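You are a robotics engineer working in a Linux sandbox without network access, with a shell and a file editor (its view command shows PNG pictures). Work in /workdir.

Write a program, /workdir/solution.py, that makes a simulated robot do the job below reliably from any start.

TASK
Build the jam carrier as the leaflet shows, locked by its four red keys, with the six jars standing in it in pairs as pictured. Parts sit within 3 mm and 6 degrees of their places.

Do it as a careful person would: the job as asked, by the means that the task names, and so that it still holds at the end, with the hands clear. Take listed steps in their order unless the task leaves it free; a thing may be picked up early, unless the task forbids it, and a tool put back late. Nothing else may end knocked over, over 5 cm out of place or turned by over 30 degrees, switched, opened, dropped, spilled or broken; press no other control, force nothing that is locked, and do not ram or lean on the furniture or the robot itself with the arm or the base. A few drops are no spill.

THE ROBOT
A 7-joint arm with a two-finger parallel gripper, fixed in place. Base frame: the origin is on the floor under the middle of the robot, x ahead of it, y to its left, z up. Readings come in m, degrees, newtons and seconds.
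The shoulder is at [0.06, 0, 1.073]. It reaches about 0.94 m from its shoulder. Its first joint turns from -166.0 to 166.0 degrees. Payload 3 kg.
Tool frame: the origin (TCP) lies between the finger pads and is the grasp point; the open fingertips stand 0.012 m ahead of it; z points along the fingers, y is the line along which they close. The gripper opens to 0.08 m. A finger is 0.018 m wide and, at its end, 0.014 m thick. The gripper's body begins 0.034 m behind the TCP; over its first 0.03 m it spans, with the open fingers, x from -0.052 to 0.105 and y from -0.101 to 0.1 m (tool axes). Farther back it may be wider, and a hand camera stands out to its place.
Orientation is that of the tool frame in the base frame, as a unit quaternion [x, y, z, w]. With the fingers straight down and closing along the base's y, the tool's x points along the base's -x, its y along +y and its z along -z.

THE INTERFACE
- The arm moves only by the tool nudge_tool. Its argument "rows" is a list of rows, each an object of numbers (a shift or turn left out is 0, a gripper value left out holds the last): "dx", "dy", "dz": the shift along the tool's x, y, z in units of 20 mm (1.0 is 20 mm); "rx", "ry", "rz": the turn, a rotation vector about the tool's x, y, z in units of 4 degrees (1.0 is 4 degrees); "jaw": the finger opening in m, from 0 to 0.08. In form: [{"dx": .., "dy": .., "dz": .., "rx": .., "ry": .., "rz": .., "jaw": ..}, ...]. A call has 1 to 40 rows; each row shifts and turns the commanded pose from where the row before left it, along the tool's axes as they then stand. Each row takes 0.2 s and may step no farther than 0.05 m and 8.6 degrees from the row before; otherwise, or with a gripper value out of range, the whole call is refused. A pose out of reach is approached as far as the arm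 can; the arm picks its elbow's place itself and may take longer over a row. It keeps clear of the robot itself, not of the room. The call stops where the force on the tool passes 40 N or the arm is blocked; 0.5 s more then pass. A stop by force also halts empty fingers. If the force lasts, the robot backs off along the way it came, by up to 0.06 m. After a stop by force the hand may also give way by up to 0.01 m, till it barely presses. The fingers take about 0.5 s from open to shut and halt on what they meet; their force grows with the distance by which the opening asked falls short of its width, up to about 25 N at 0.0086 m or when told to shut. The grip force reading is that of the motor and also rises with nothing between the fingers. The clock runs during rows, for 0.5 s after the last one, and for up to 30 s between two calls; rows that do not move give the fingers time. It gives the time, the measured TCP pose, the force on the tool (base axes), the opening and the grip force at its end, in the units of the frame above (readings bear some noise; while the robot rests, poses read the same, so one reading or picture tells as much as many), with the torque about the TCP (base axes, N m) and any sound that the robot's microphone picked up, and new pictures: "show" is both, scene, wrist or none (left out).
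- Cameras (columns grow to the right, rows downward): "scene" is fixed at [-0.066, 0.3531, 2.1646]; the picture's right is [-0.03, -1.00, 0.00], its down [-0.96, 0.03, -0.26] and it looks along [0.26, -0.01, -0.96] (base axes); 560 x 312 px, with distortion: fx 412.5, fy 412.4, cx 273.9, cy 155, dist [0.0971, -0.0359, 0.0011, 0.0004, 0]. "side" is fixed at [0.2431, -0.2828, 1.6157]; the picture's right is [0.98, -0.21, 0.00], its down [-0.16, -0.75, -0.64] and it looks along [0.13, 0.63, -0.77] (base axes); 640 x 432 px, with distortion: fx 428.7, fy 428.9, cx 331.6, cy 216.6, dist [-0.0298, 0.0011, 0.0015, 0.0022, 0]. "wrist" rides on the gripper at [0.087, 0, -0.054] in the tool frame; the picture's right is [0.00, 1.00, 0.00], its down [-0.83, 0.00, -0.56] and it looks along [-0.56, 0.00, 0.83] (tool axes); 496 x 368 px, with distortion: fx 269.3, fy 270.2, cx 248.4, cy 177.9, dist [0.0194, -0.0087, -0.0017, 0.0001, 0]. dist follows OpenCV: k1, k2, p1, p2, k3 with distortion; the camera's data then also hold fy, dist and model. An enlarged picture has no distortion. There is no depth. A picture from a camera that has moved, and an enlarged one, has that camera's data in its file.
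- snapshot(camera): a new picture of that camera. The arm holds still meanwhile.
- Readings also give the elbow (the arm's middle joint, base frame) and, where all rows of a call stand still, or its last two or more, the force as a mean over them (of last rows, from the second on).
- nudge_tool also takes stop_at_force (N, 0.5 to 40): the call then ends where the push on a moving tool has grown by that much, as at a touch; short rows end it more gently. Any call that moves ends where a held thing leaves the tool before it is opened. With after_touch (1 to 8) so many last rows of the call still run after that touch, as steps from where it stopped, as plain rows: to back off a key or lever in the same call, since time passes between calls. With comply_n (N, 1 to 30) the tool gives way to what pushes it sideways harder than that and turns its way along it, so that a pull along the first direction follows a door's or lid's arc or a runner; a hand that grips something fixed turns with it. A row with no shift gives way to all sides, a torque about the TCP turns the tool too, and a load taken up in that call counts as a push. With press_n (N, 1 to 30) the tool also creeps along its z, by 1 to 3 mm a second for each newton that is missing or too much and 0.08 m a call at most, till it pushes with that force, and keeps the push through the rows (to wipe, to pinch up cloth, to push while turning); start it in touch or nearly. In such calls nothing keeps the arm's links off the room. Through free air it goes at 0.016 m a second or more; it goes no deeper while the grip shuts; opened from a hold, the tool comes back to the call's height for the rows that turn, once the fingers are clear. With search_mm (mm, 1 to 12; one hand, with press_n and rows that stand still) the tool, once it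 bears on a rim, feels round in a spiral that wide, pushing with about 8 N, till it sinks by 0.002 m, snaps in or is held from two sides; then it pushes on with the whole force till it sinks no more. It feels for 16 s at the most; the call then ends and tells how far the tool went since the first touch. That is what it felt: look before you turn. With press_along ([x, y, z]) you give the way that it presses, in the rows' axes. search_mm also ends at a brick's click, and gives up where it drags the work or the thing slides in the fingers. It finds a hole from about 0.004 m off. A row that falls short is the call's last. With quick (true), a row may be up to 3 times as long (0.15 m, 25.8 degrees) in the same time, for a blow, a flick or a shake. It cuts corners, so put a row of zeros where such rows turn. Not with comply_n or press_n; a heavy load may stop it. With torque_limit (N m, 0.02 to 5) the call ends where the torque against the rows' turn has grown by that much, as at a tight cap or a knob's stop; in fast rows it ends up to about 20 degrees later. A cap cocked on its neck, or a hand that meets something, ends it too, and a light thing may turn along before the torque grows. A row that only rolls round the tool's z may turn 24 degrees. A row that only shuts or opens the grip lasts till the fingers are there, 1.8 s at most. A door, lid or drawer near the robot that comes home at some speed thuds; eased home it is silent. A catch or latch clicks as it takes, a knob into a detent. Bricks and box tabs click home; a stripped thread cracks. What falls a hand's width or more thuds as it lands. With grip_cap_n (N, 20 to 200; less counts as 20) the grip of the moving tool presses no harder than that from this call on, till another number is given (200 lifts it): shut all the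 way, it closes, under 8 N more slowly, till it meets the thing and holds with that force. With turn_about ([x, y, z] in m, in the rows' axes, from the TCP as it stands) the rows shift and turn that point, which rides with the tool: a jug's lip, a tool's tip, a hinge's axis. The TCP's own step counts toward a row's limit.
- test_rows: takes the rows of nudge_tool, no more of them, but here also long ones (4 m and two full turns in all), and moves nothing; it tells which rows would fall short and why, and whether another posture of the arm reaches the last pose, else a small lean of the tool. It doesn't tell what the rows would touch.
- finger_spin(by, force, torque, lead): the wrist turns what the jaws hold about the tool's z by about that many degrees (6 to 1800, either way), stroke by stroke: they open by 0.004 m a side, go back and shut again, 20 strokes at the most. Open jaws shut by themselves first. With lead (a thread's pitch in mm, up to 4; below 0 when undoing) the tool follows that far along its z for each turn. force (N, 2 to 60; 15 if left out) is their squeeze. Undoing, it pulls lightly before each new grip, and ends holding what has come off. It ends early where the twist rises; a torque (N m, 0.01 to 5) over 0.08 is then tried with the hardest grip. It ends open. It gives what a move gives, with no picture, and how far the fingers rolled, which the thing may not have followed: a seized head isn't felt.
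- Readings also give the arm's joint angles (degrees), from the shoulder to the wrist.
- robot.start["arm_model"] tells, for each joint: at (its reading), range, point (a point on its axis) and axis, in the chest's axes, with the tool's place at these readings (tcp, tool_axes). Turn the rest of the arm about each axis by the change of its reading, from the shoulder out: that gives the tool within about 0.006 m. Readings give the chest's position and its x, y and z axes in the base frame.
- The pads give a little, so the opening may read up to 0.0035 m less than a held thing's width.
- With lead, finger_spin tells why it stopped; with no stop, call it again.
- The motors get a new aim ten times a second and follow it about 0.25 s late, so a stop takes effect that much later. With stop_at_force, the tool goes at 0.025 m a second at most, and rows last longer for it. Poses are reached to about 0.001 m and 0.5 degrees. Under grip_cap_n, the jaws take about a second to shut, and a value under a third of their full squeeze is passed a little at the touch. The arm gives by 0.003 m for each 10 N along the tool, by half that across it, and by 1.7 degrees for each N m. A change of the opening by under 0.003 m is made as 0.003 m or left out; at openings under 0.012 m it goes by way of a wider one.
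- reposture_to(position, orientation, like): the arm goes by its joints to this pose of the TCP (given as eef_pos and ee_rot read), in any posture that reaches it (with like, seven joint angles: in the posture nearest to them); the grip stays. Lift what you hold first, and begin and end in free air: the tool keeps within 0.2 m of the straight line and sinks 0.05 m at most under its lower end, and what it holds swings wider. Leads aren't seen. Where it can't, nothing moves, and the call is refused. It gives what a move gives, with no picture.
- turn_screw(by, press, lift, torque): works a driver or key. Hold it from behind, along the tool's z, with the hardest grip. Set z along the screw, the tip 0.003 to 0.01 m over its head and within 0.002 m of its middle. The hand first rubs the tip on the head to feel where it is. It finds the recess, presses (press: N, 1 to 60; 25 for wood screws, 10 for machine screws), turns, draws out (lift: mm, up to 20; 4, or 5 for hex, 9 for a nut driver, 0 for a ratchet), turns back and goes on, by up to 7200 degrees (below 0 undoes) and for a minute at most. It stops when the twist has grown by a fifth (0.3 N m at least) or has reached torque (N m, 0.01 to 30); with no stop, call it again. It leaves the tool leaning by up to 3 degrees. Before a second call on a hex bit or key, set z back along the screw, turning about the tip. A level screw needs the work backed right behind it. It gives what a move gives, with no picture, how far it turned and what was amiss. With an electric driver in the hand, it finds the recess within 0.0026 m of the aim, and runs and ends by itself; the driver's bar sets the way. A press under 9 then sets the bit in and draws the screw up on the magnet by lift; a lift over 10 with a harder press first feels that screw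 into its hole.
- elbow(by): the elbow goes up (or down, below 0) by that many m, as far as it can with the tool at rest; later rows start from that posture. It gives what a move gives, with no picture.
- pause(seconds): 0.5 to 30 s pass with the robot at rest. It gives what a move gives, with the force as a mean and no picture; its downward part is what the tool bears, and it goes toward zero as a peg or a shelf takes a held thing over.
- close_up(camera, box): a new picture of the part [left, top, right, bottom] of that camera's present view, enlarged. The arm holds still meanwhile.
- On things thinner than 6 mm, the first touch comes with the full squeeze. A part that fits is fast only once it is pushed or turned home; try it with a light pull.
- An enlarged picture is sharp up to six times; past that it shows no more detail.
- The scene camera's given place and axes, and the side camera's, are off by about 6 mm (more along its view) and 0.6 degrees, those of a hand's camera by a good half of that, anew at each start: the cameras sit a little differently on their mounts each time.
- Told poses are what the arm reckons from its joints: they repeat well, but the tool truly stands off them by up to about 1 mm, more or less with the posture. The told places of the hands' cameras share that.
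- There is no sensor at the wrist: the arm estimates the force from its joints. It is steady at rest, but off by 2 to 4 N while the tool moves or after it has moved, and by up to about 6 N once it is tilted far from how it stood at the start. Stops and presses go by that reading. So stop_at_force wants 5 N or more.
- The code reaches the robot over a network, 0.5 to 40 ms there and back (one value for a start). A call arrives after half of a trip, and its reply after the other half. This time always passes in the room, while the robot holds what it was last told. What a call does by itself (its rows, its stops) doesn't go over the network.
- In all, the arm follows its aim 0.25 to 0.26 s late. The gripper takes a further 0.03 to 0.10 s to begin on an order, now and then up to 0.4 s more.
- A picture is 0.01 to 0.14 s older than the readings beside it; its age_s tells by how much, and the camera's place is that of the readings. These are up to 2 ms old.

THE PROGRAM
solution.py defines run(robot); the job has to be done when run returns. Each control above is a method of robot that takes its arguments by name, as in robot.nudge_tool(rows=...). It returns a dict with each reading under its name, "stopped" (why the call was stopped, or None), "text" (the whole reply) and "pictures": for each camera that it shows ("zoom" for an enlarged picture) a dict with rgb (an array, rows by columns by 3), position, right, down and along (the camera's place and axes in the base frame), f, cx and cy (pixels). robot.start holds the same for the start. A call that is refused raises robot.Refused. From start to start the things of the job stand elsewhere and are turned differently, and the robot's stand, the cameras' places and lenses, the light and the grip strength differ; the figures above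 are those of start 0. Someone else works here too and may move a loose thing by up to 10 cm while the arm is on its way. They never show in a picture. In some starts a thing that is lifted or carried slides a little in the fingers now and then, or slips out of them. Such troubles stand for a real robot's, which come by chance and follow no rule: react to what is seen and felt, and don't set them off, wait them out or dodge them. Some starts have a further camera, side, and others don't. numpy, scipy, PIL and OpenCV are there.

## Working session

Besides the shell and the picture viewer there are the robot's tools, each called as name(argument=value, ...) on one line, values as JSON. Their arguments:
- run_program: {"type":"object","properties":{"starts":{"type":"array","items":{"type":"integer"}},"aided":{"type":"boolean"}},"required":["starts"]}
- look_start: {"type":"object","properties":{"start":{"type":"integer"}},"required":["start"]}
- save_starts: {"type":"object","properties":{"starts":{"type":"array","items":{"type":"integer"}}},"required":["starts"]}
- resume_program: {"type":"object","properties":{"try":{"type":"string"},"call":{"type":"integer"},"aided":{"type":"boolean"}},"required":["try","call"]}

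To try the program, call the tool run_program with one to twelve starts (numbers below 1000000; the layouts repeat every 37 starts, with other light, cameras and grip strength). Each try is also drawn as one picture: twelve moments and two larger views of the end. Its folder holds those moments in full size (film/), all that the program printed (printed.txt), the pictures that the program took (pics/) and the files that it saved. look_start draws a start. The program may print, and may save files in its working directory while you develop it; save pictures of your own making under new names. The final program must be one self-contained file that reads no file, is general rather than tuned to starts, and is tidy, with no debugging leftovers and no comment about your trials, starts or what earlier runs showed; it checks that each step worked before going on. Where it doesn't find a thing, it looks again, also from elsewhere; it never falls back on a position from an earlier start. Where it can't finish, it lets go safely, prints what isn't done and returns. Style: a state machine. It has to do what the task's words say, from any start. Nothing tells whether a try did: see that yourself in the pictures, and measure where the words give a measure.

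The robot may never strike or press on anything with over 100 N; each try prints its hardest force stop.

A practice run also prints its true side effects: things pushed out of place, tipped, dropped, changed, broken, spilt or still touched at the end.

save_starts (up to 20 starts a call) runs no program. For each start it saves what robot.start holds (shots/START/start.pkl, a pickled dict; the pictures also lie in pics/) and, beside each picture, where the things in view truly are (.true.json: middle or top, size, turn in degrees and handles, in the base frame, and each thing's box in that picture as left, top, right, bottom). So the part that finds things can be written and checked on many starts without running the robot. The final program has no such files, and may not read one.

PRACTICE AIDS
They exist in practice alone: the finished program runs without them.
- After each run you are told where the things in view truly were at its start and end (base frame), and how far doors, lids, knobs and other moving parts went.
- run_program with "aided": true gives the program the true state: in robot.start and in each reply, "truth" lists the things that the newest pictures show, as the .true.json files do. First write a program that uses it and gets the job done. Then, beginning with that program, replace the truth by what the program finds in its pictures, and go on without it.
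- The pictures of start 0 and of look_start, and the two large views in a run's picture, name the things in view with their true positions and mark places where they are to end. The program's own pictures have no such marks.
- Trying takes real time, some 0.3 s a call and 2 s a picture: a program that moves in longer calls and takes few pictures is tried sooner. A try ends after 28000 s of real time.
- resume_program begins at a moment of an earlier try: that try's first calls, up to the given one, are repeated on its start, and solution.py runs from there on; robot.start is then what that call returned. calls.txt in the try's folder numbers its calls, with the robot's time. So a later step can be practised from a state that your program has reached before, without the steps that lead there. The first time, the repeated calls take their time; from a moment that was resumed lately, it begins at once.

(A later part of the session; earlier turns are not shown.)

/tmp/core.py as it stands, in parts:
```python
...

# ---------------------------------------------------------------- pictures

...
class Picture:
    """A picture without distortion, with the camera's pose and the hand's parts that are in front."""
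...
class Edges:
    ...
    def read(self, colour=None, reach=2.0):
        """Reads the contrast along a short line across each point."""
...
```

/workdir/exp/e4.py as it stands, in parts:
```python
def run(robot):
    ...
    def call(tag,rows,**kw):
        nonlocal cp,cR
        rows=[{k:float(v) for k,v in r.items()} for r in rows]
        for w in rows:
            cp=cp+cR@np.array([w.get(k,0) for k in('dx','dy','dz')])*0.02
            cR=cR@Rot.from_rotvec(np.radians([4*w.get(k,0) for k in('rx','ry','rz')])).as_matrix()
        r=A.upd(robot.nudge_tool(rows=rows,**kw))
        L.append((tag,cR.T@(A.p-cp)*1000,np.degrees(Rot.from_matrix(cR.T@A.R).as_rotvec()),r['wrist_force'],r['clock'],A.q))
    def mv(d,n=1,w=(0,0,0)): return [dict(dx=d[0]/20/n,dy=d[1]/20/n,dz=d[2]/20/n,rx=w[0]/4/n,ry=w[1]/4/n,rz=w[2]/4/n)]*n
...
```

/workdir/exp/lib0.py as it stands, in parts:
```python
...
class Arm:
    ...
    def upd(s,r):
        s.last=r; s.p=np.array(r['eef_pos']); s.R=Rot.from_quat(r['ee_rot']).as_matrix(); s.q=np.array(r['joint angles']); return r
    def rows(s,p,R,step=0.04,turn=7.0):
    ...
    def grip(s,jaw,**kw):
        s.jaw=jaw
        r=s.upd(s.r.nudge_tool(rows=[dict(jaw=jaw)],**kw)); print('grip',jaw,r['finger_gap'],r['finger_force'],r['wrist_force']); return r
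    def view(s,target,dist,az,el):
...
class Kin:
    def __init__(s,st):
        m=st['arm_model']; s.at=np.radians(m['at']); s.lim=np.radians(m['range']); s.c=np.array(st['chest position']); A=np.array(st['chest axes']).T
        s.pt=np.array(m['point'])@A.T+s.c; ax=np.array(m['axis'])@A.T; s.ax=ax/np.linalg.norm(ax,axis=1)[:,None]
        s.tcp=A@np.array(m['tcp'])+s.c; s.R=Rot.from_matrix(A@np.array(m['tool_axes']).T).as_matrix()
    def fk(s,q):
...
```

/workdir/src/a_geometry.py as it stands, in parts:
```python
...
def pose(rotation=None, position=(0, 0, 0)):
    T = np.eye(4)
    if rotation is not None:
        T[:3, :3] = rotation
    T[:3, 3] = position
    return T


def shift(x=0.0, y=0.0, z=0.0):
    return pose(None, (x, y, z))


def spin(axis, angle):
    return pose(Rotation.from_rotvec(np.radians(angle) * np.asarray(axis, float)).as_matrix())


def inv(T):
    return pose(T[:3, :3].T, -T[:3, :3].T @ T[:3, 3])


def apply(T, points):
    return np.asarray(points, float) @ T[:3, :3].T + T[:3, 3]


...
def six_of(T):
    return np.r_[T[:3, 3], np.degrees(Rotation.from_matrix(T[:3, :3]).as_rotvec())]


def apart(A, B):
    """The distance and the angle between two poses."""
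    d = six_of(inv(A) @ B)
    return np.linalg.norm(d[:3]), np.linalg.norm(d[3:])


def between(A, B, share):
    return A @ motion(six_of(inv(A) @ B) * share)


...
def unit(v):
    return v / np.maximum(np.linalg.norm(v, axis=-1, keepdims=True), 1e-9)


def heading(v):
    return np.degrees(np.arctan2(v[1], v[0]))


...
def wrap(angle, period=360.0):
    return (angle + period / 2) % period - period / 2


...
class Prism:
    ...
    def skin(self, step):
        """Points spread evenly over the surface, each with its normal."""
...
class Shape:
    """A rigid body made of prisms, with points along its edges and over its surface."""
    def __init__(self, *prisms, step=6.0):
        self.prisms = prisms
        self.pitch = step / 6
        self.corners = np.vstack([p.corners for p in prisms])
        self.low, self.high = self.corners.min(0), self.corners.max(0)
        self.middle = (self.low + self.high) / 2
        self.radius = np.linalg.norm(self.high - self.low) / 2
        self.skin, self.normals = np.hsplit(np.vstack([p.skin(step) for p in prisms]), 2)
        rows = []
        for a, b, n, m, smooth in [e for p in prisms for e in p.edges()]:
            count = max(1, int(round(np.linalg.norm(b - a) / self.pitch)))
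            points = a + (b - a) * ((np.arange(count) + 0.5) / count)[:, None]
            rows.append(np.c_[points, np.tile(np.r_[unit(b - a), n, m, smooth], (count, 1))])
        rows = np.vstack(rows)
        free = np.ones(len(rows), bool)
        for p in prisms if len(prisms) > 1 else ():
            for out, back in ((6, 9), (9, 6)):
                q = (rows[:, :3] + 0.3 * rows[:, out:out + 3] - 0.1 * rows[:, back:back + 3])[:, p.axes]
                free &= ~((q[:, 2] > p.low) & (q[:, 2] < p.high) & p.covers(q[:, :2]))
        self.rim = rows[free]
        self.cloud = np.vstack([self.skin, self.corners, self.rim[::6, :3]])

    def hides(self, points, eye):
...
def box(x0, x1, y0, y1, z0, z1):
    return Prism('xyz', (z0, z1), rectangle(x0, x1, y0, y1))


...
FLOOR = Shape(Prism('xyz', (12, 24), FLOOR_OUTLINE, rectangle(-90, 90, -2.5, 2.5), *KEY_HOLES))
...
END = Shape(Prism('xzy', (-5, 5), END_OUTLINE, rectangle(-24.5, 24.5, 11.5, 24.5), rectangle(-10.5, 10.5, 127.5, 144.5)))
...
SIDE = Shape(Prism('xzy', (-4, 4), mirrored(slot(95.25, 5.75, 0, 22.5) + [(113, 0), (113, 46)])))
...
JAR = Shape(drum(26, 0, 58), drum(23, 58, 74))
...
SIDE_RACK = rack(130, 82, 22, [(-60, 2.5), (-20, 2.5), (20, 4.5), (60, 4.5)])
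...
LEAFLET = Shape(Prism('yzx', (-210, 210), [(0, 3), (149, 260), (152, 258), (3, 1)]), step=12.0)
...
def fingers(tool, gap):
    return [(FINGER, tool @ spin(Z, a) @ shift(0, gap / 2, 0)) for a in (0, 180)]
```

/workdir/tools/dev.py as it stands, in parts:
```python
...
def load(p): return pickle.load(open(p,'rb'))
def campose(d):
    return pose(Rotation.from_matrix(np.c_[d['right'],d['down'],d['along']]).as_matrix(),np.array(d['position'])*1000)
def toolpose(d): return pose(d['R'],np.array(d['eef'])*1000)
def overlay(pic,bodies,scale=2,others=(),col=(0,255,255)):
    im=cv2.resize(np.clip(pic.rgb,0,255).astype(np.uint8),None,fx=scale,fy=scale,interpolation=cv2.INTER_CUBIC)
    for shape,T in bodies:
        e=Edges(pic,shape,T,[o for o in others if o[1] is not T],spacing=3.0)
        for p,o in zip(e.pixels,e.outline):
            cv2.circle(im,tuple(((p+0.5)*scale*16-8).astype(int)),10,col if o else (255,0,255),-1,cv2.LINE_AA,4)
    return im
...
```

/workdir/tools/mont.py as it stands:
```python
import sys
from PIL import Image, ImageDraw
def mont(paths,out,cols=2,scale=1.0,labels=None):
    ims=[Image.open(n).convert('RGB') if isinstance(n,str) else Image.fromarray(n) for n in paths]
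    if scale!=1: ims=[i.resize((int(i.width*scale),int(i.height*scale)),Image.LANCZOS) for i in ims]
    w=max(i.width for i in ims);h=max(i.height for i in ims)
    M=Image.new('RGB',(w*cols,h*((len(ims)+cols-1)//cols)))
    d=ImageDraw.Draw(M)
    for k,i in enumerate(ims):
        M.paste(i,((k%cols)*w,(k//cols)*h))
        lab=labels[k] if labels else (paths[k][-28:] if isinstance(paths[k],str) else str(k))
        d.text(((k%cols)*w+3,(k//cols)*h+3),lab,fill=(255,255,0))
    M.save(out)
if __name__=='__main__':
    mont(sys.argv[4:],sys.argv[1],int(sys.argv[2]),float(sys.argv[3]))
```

View /workdir/pics/m.png

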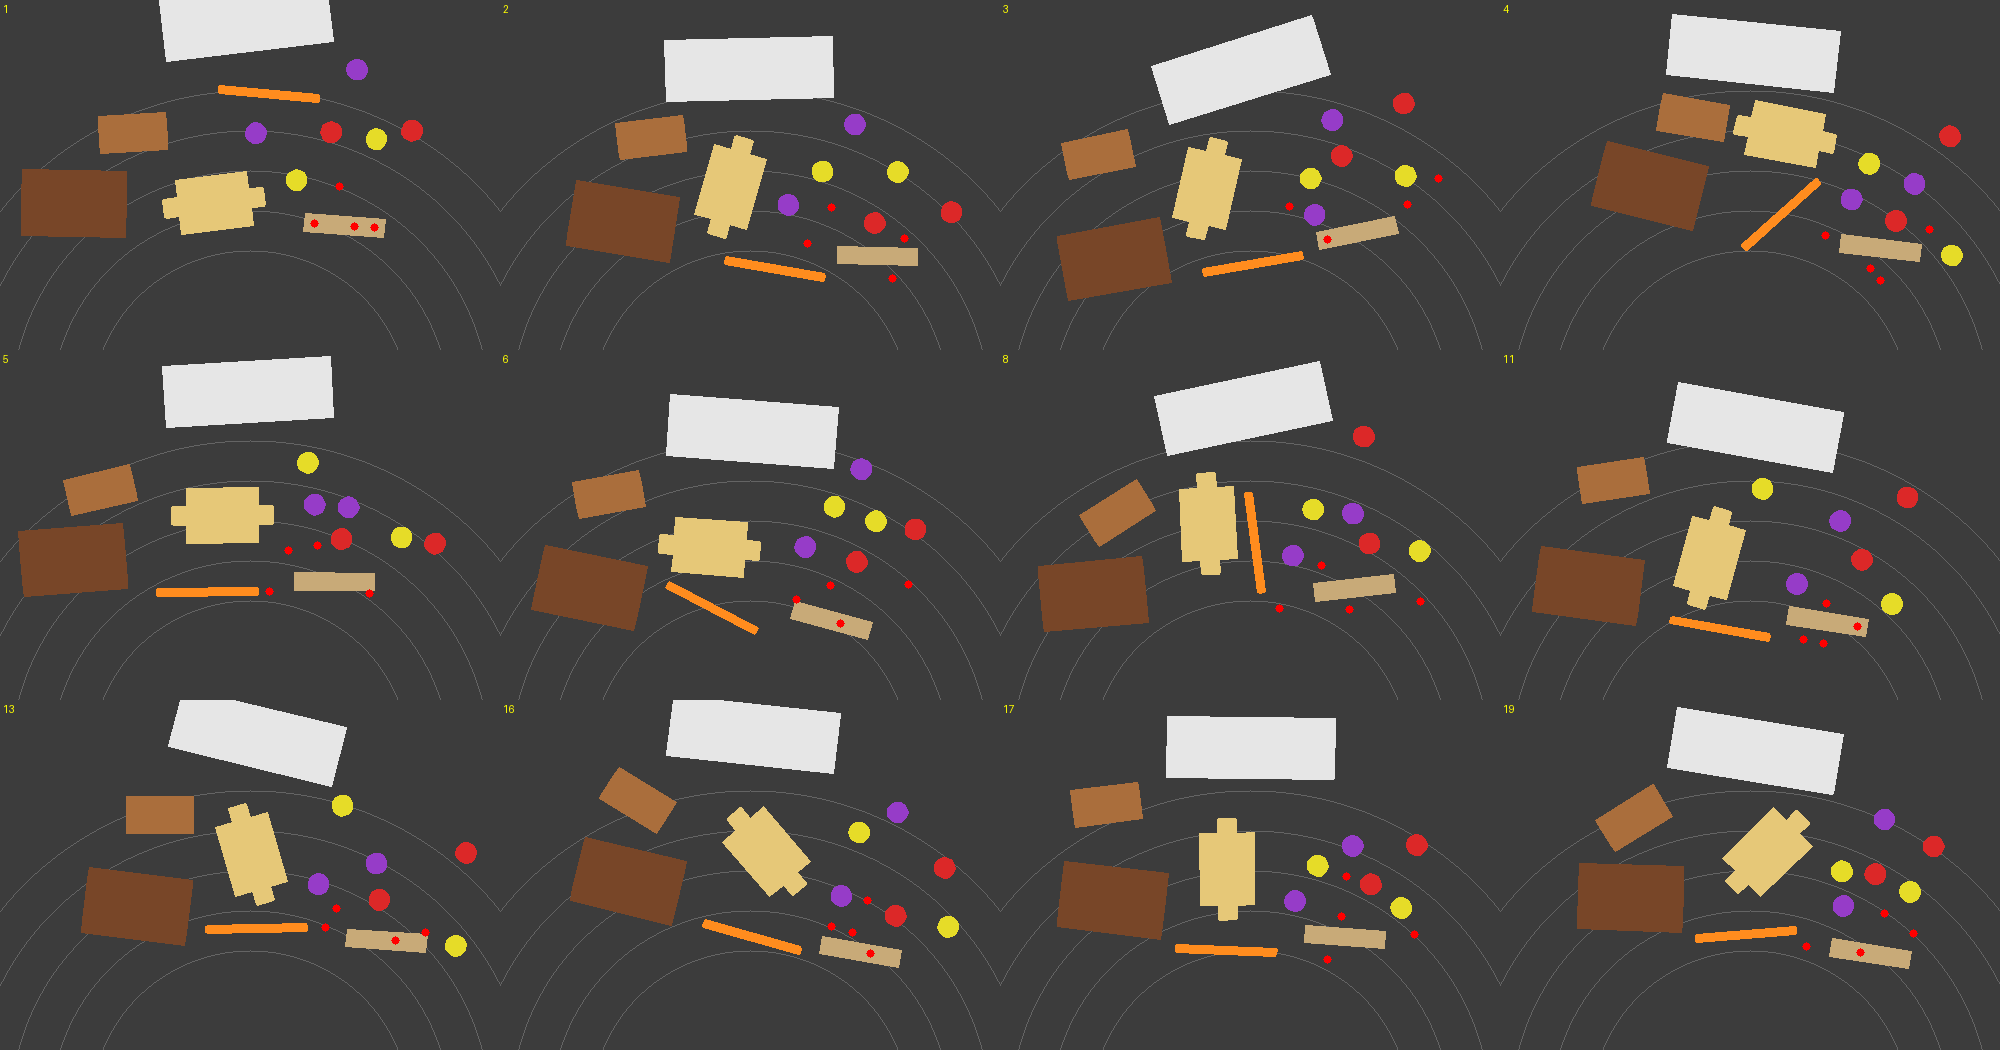

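```bash
cd /workdir && cat > src/c_arm.py <<'E'


# ---------------------------------------------------------------- the arm

DOWN = pose(np.diag([-1.0, 1.0, -1.0]))
CAMERA = shift(86.7, 0, -53.8) @ spin(Y, -34.2) @ spin(Z, 90)


class Trouble(Exception):
    """A step has not gone as it should."""


class Kinematics:
    def __init__(self, start):
        model = start['arm_model']
        chest = pose(np.array(start['chest axes']).T, np.array(start['chest position']) * 1000)
        self.at, self.range = np.array(model['at']), np.array(model['range'])
        self.points = apply(chest, np.array(model['point']) * 1000)
        self.axes = unit(np.array(model['axis']) @ chest[:3, :3].T)
        self.tool = chest @ pose(Rotation.from_matrix(np.array(model['tool_axes']).T).as_matrix(), np.array(model['tcp']) * 1000)
        self.shoulder = self.points[0]

    def forward(self, q):
        """For rows of joint angles: the tool's poses, and the points and axes of the joints."""
        turns = Rotation.from_rotvec((np.radians(q - self.at)[..., None] * self.axes).reshape(-1, 3))
        links = np.tile(np.eye(4), (len(q), 7, 1, 1))
        links[..., :3, :3] = turns.as_matrix().reshape(len(q), 7, 3, 3)
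        links[..., :3, 3] = self.points - (links[..., :3, :3] @ self.points[..., None])[..., 0]
        for k in range(1, 7):
            links[:, k] = links[:, k - 1] @ links[:, k]
        points = (links[..., :3, :3] @ self.points[..., None])[..., 0] + links[..., :3, 3]
        return links[:, 6] @ self.tool, points, (links[..., :3, :3] @ self.axes[..., None])[..., 0]

    def solve(self, poses):
        """Joint angles for some tool poses, elbow up, and the degrees each has to spare (below 0: out of reach)."""
        poses = np.array(poses)
        wrist = poses[:, :3, 3] - 200 * poses[:, :3, 2] - self.shoulder
        q = np.tile([0.0, 15, 0, 110, 0, 55, 0], (len(poses), 1))
        q[:, 0] = heading(wrist.T)
        twist = self.forward(q)[0][:, :3, :3].transpose(0, 2, 1) @ poses[:, :3, :3]
        roll = np.degrees(np.arctan2(twist[:, 1, 0] - twist[:, 0, 1], twist[:, 0, 0] + twist[:, 1, 1]))
        middle = self.range[6].mean()
        q[:, 6] = middle + wrap(roll * np.sign(self.axes[6] @ self.tool[:3, 2]) - middle)
        for _ in range(22):
            tool, points, axes = self.forward(q)
            turn = Rotation.from_matrix(poses[:, :3, :3] @ tool[:, :3, :3].transpose(0, 2, 1)).as_rotvec()
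            error = np.c_[(poses - tool)[:, :3, 3] / 300, turn, -np.radians(q[:, 2])]
            J = np.concatenate([np.cross(axes, tool[:, None, :3, 3] - points) / 300, axes,
                                np.broadcast_to(np.eye(7)[2][:, None], (len(q), 7, 1))], 2)
            step = np.degrees(np.linalg.solve(J @ J.transpose(0, 2, 1) + 1e-3 * np.eye(7), J @ error[..., None])[..., 0])
            q += step * np.minimum(1, 25 / np.abs(step).max(1, keepdims=True).clip(1e-9))
            q[:, 3] = q[:, 3].clip(28, 179)
        q[:, 6] = middle + wrap(q[:, 6] - middle)
        spare = np.minimum(q - self.range[:, 0], self.range[:, 1] - q).min(1)
        spare = np.minimum(spare, q[:, 3] - 30)
        return q, np.where(np.abs(error[:, :6]).max(1) < 0.003, spare, -1.0)


def hand_blocks(gap):
    """The hand as boxes: each is a frame and half sizes, in the tool's frame."""
    def block(x0, x1, y0, y1, z0, z1):
        return shift((x0 + x1) / 2, (y0 + y1) / 2, (z0 + z1) / 2), np.array([x1 - x0, y1 - y0, z1 - z0]) / 2

    blocks = [block(-21, 21, -102, 102, -50, -34), block(-30, 30, -102, 102, -102, -50),
              block(-52, -28, -19, 19, -87, -45), block(-45, 45, -45, 45, -240, -102), block(-35, 35, 0, 95, -175, -110),
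              (CAMERA, np.array([14.0, 14.0, 14.0])), (shift(56, 0, -79) @ spin(Y, -22), np.array([38.0, 8.0, 8.0]))]
    for turn in (spin(Z, 0), spin(Z, 180)):
        for x, y0, y1, z0, z1 in ((9, 0, 14, -7, 12), (10.5, 6, 21, -16, -7), (10.5, 11, 27, -34, -16)):
            frame, half = block(-x, x, gap / 2 + y0, gap / 2 + y1, z0, z1)
            blocks.append((turn @ frame, half))
    return blocks


def box_distance(points, half):
    d = np.abs(points) - half
    return np.linalg.norm(d.clip(0), axis=-1) + d.max(-1).clip(None, 0)


class Obstacles:
    """The table and the things on it, to be kept clear of."""
    FAR = 30.0

    def __init__(self, things, table):
        self.table = table
        points = np.vstack([apply(t.pose, t.shape.cloud) for t in things] + [[(0, 0, -1e4)]])
        self.points = points[(points[:, 2] > table + 4) | (points[:, 2] < 0)].astype(np.float32)

    def clearance(self, tool, gap, load=None):
        """How near the hand, and a load given as shape and pose in the hand, comes to anything."""
        blocks = hand_blocks(gap)
        if load is not None:
            shape, within = load
            blocks.append((within @ shift(*shape.middle), (shape.high - shape.low) / 2))
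        frames, halves = tool @ np.array([b[0] for b in blocks]), np.array([b[1] for b in blocks])
        extents = (np.abs(frames[:, :3, :3]) @ halves[..., None])[..., 0]
        lows, highs = frames[:, :3, 3] - extents, frames[:, :3, 3] + extents
        least = min(self.FAR, lows[:, 2].min() - self.table)
        points = self._within(self.points, lows.min(0) - least, highs.max(0) + least) if least > 0 else []
        for frame, half, low, high in zip(frames, halves, lows, highs) if len(points) else ():
            near = self._within(points, low - max(least, 0), high + max(least, 0))
            if len(near):
                least = min(least, box_distance(apply(inv(frame), near), half).min())
        return least

    def arm_clearance(self, joints):
        """How near the wrist and the forearm come to anything."""
        balls = np.vstack([joints[6] + 0 * Z, np.linspace(joints[5], joints[3], 6)[:4]])
        balls = np.vstack([balls[1:], (balls[0] + balls[1]) / 2])
        near = self._within(self.points, balls.min(0) - 100, balls.max(0) + 100)
        least = np.linalg.norm(near[::3, None] - balls, axis=2).min() if len(near) else np.inf
        return min(least, balls[:, 2].min() - self.table) - 70

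    @staticmethod
    def _within(points, low, high):
        for k in (2, 0, 1):
            points = points[(points[:, k] > low[k]) & (points[:, k] < high[k])]
        return points


class Arm:
    """Moves the tool through poses and takes pictures."""

    def __init__(self, robot):
        self.robot = robot
        self.kinematics = Kinematics(robot.start)
        self.mount, self.grey = CAMERA, (0.0, 0.0)
        self._read(robot.start)
        self.aim, self.drift, self.jaw = self.tool, 0.5, self.gap

    def _read(self, reply):
        self.tool = pose(Rotation.from_quat(reply['ee_rot']).as_matrix(), np.array(reply['eef_pos']) * 1000)
        self.joints, self.gap = np.array(reply['joint angles']), reply['finger_gap'] * 1000
        self.force, self.stopped = np.array(reply['wrist_force']), reply['stopped']
        return reply

    def _row(self, step):
        row = dict(zip(('dx', 'dy', 'dz', 'rx', 'ry', 'rz'), (six_of(step) / (20, 20, 20, 4, 4, 4)).tolist()))
        return dict(row, jaw=float(np.clip(self.jaw, 0, 80)) / 1000)

    def move(self, *poses, speed=200.0, feel=None, free=True):
        """Goes straight from pose to pose; tells whether it got to the end.

        With `feel` it stops at a push of so many newtons. `free` says that nothing should bear on the tool.
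        """
        path = [self.aim]
        for goal in poses:
            start = path[-1]
            distance, angle = apart(start, goal)
            count = int(max(distance / speed, angle / min(38.0, 0.5 * speed + 3)) * 5) + 1
            path += [between(start, goal, (k + 1) / count) for k in range(count)]
        options = {} if feel is None else dict(stop_at_force=float(feel))
        for first in range(0, len(path) - 1, 40):
            part = path[first:first + 41]
            self._read(self.robot.nudge_tool(rows=[self._row(inv(a) @ b) for a, b in zip(part, part[1:])], **options))
            self.aim = part[-1]
            distance, angle = apart(self.aim, self.tool)
            if self.stopped or distance > 12 or angle > 5:
                self.aim, self.drift = self.tool, 0.5
                return False
        if free:
            trust = 1.0 if apart(self.aim, self.tool)[0] > 2.5 else self.drift ** 2 / (self.drift ** 2 + 0.3 ** 2)
            self.aim = between(self.aim, self.tool, trust)
            self.drift = 0.3 if trust == 1.0 else max(self.drift * np.sqrt(1 - trust), 0.13)
        return True

    def repose(self, goal, joints):
        """Goes to a pose by the joints, which also puts the elbow back in its place."""
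        try:
            self._read(self.robot.reposture_to(position=(goal[:3, 3] / 1000).tolist(), like=joints.tolist(),
                                               orientation=Rotation.from_matrix(goal[:3, :3]).as_quat().tolist()))
        except self.robot.Refused:
            return False
        self.aim, self.drift = self.tool, 0.5
        return not self.stopped

    def open(self, gap):
        self.jaw = gap
        self._read(self.robot.nudge_tool(rows=[self._row(np.eye(4))]))

    def picture(self, points=None, most=5.0):
        """A picture from the hand camera, enlarged as far as it still shows these points."""
        whole = self.robot.start['pictures']['wrist']
        size = np.array(whole['rgb'].shape[1::-1])
        data = None
        if points is not None:
            seen = apply(inv(self.tool @ self.mount), points)
            pixels = np.clip(seen[:, :2] / seen[:, 2:].clip(1) * whole['f'] + (whole['cx'], whole['cy']), 0, size)
            share = max(np.max((np.ptp(pixels, axis=0) + 16) / size), 1 / most)
            if share < 0.8:
                corner = np.clip((pixels.min(0) + pixels.max(0) - share * size) / 2, 0, size - share * size)
                window = np.r_[corner, corner + share * size].tolist()
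                data = self._read(self.robot.close_up(camera='wrist', box=window))['pictures']['zoom']
        if data is None:
            data = self._read(self.robot.snapshot(camera='wrist'))['pictures']['wrist']
        return Picture(data, self.tool, self.mount, fingers(self.tool, self.gap), self.grey)
E
python3 - <<'E'
s=open('/workdir/src/a_geometry.py').read()
s=s.replace('''        self.cloud = np.vstack([self.skin, self.corners, self.rim[::6, :3]])
''','''        self.cloud = np.vstack([p.skin(0.6 * step)[:, :3] for p in prisms] + [self.corners, self.rim[::3, :3]])
''')
open('/workdir/src/a_geometry.py','w').write(s)
E
cat > /tmp/t13.py <<'E'
import sys; sys.path.insert(0,'/workdir/tools')
from dev import *
ims=[]
for k in range(4):
    d=load(f'runs/003_start0/hand{k}.pkl'); p=Picture(d,campose(d),np.eye(4)); T=toolpose(d)
    B=[(Shape(box(*np.c_[-h,h].ravel())),T@f) for f,h in hand_blocks(d['gap']*1000)]
    ims.append(overlay(p,B,1)); print(d['q'])
mont(ims,'pics/m.png',2,1.3)
st=load('shots/1/start.pkl'); K=Kinematics(st); print(CAMERA,NOM)
P=[];Q=[]
for n in ['sv0','fl0','fl1','fl3','er1','sr1','key1a','key2b']:
    d=load(f'runs/007_start1/{n}.pkl'); P.append(toolpose(d)); Q.append(d['q'])
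t=time.time(); q,sp=K.solve(P); print(time.time()-t); print(np.c_[q,sp]); print(np.array([six_of(inv(a)@b) for a,b in zip(P,K.forward(np.array(Q))[0])]))
rs=np.arange(760,830,10); print(np.c_[rs,K.solve([shift(60+r,0,900)@DOWN for r in rs])[1]])
t=time.time(); K.solve(P*50); print(time.time()-t, [len(s.cloud) for s in (FLOOR,END,SIDE,JAR,SIDE_RACK,LEAFLET)])
E
python3 /tmp/t13.py
```

```text
[ 61.7 -12.5 -21.8 116.  -25.7 113.8 -30.4]
[  71.   -13.2  -30.1  115.7  -26.6  114.8 -119. ]
[  81.2  -14.8  -38.6  115.4  -28.1  116.2 -206.3]
[ 53.1 -12.1 -13.7 116.3 -25.1 113.1  58.6]
[[  0.    -0.83  -0.56  86.7 ]
 [  1.     0.     0.     0.  ]
 [  0.    -0.56   0.83 -53.8 ]
 [  0.     0.     0.     1.  ]] [[  0.    -0.83  -0.56  86.7 ]
 [  1.     0.     0.     0.  ]
 [  0.    -0.56   0.83 -53.8 ]
 [  0.     0.     0.     1.  ]]
0.005132913589477539
[[ 74.99  -7.12  -0.   110.71   0.19  90.6    0.12  63.29]
 [ 54.65 -17.69   0.   149.69  -0.28  48.11   0.41  24.31]
 [ 60.2   -1.3   -0.   129.23  10.91  54.14  74.09  44.77]
 [ 48.98  -1.43   0.   129.35 -11.15  54.09 -74.11  44.65]
 [ 58.65  16.39   0.    99.65   5.33  60.11 -51.7   69.65]
 [ 82.52  17.61  -0.   105.42  -5.67  60.72 -48.56  68.58]
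 [ 26.34  12.94   0.   125.84  -0.24  41.18  38.8   48.16]
 [ 11.14   2.02  -0.   140.42   0.36  37.61 -39.06  33.58]]
[[-0.28 -0.16  0.41  0.06  0.05  0.  ]
 [ 0.07  0.27  0.12 -0.01  0.01  0.02]
 [ 0.4   0.06  0.02  0.01  0.09 -0.01]
 [-0.62 -0.48 -0.3   0.07 -0.1   0.05]
 [ 0.3  -0.39  0.45 -0.09  0.    0.08]
 [-0.53  0.41 -0.43 -0.02 -0.08 -0.05]
 [-0.24 -0.41 -0.11  0.03 -0.1   0.09]
 [ 0.23  0.55  0.23 -0.01  0.04 -0.04]]
[[760.    38.33]
 [770.    33.54]
 [780.    28.06]
 [790.    21.41]
 [800.    12.19]
 [810.    -1.  ]
 [820.    -1.  ]]
0.03549814224243164 [6221, 3949, 2392, 2378, 15532, 5402]
```

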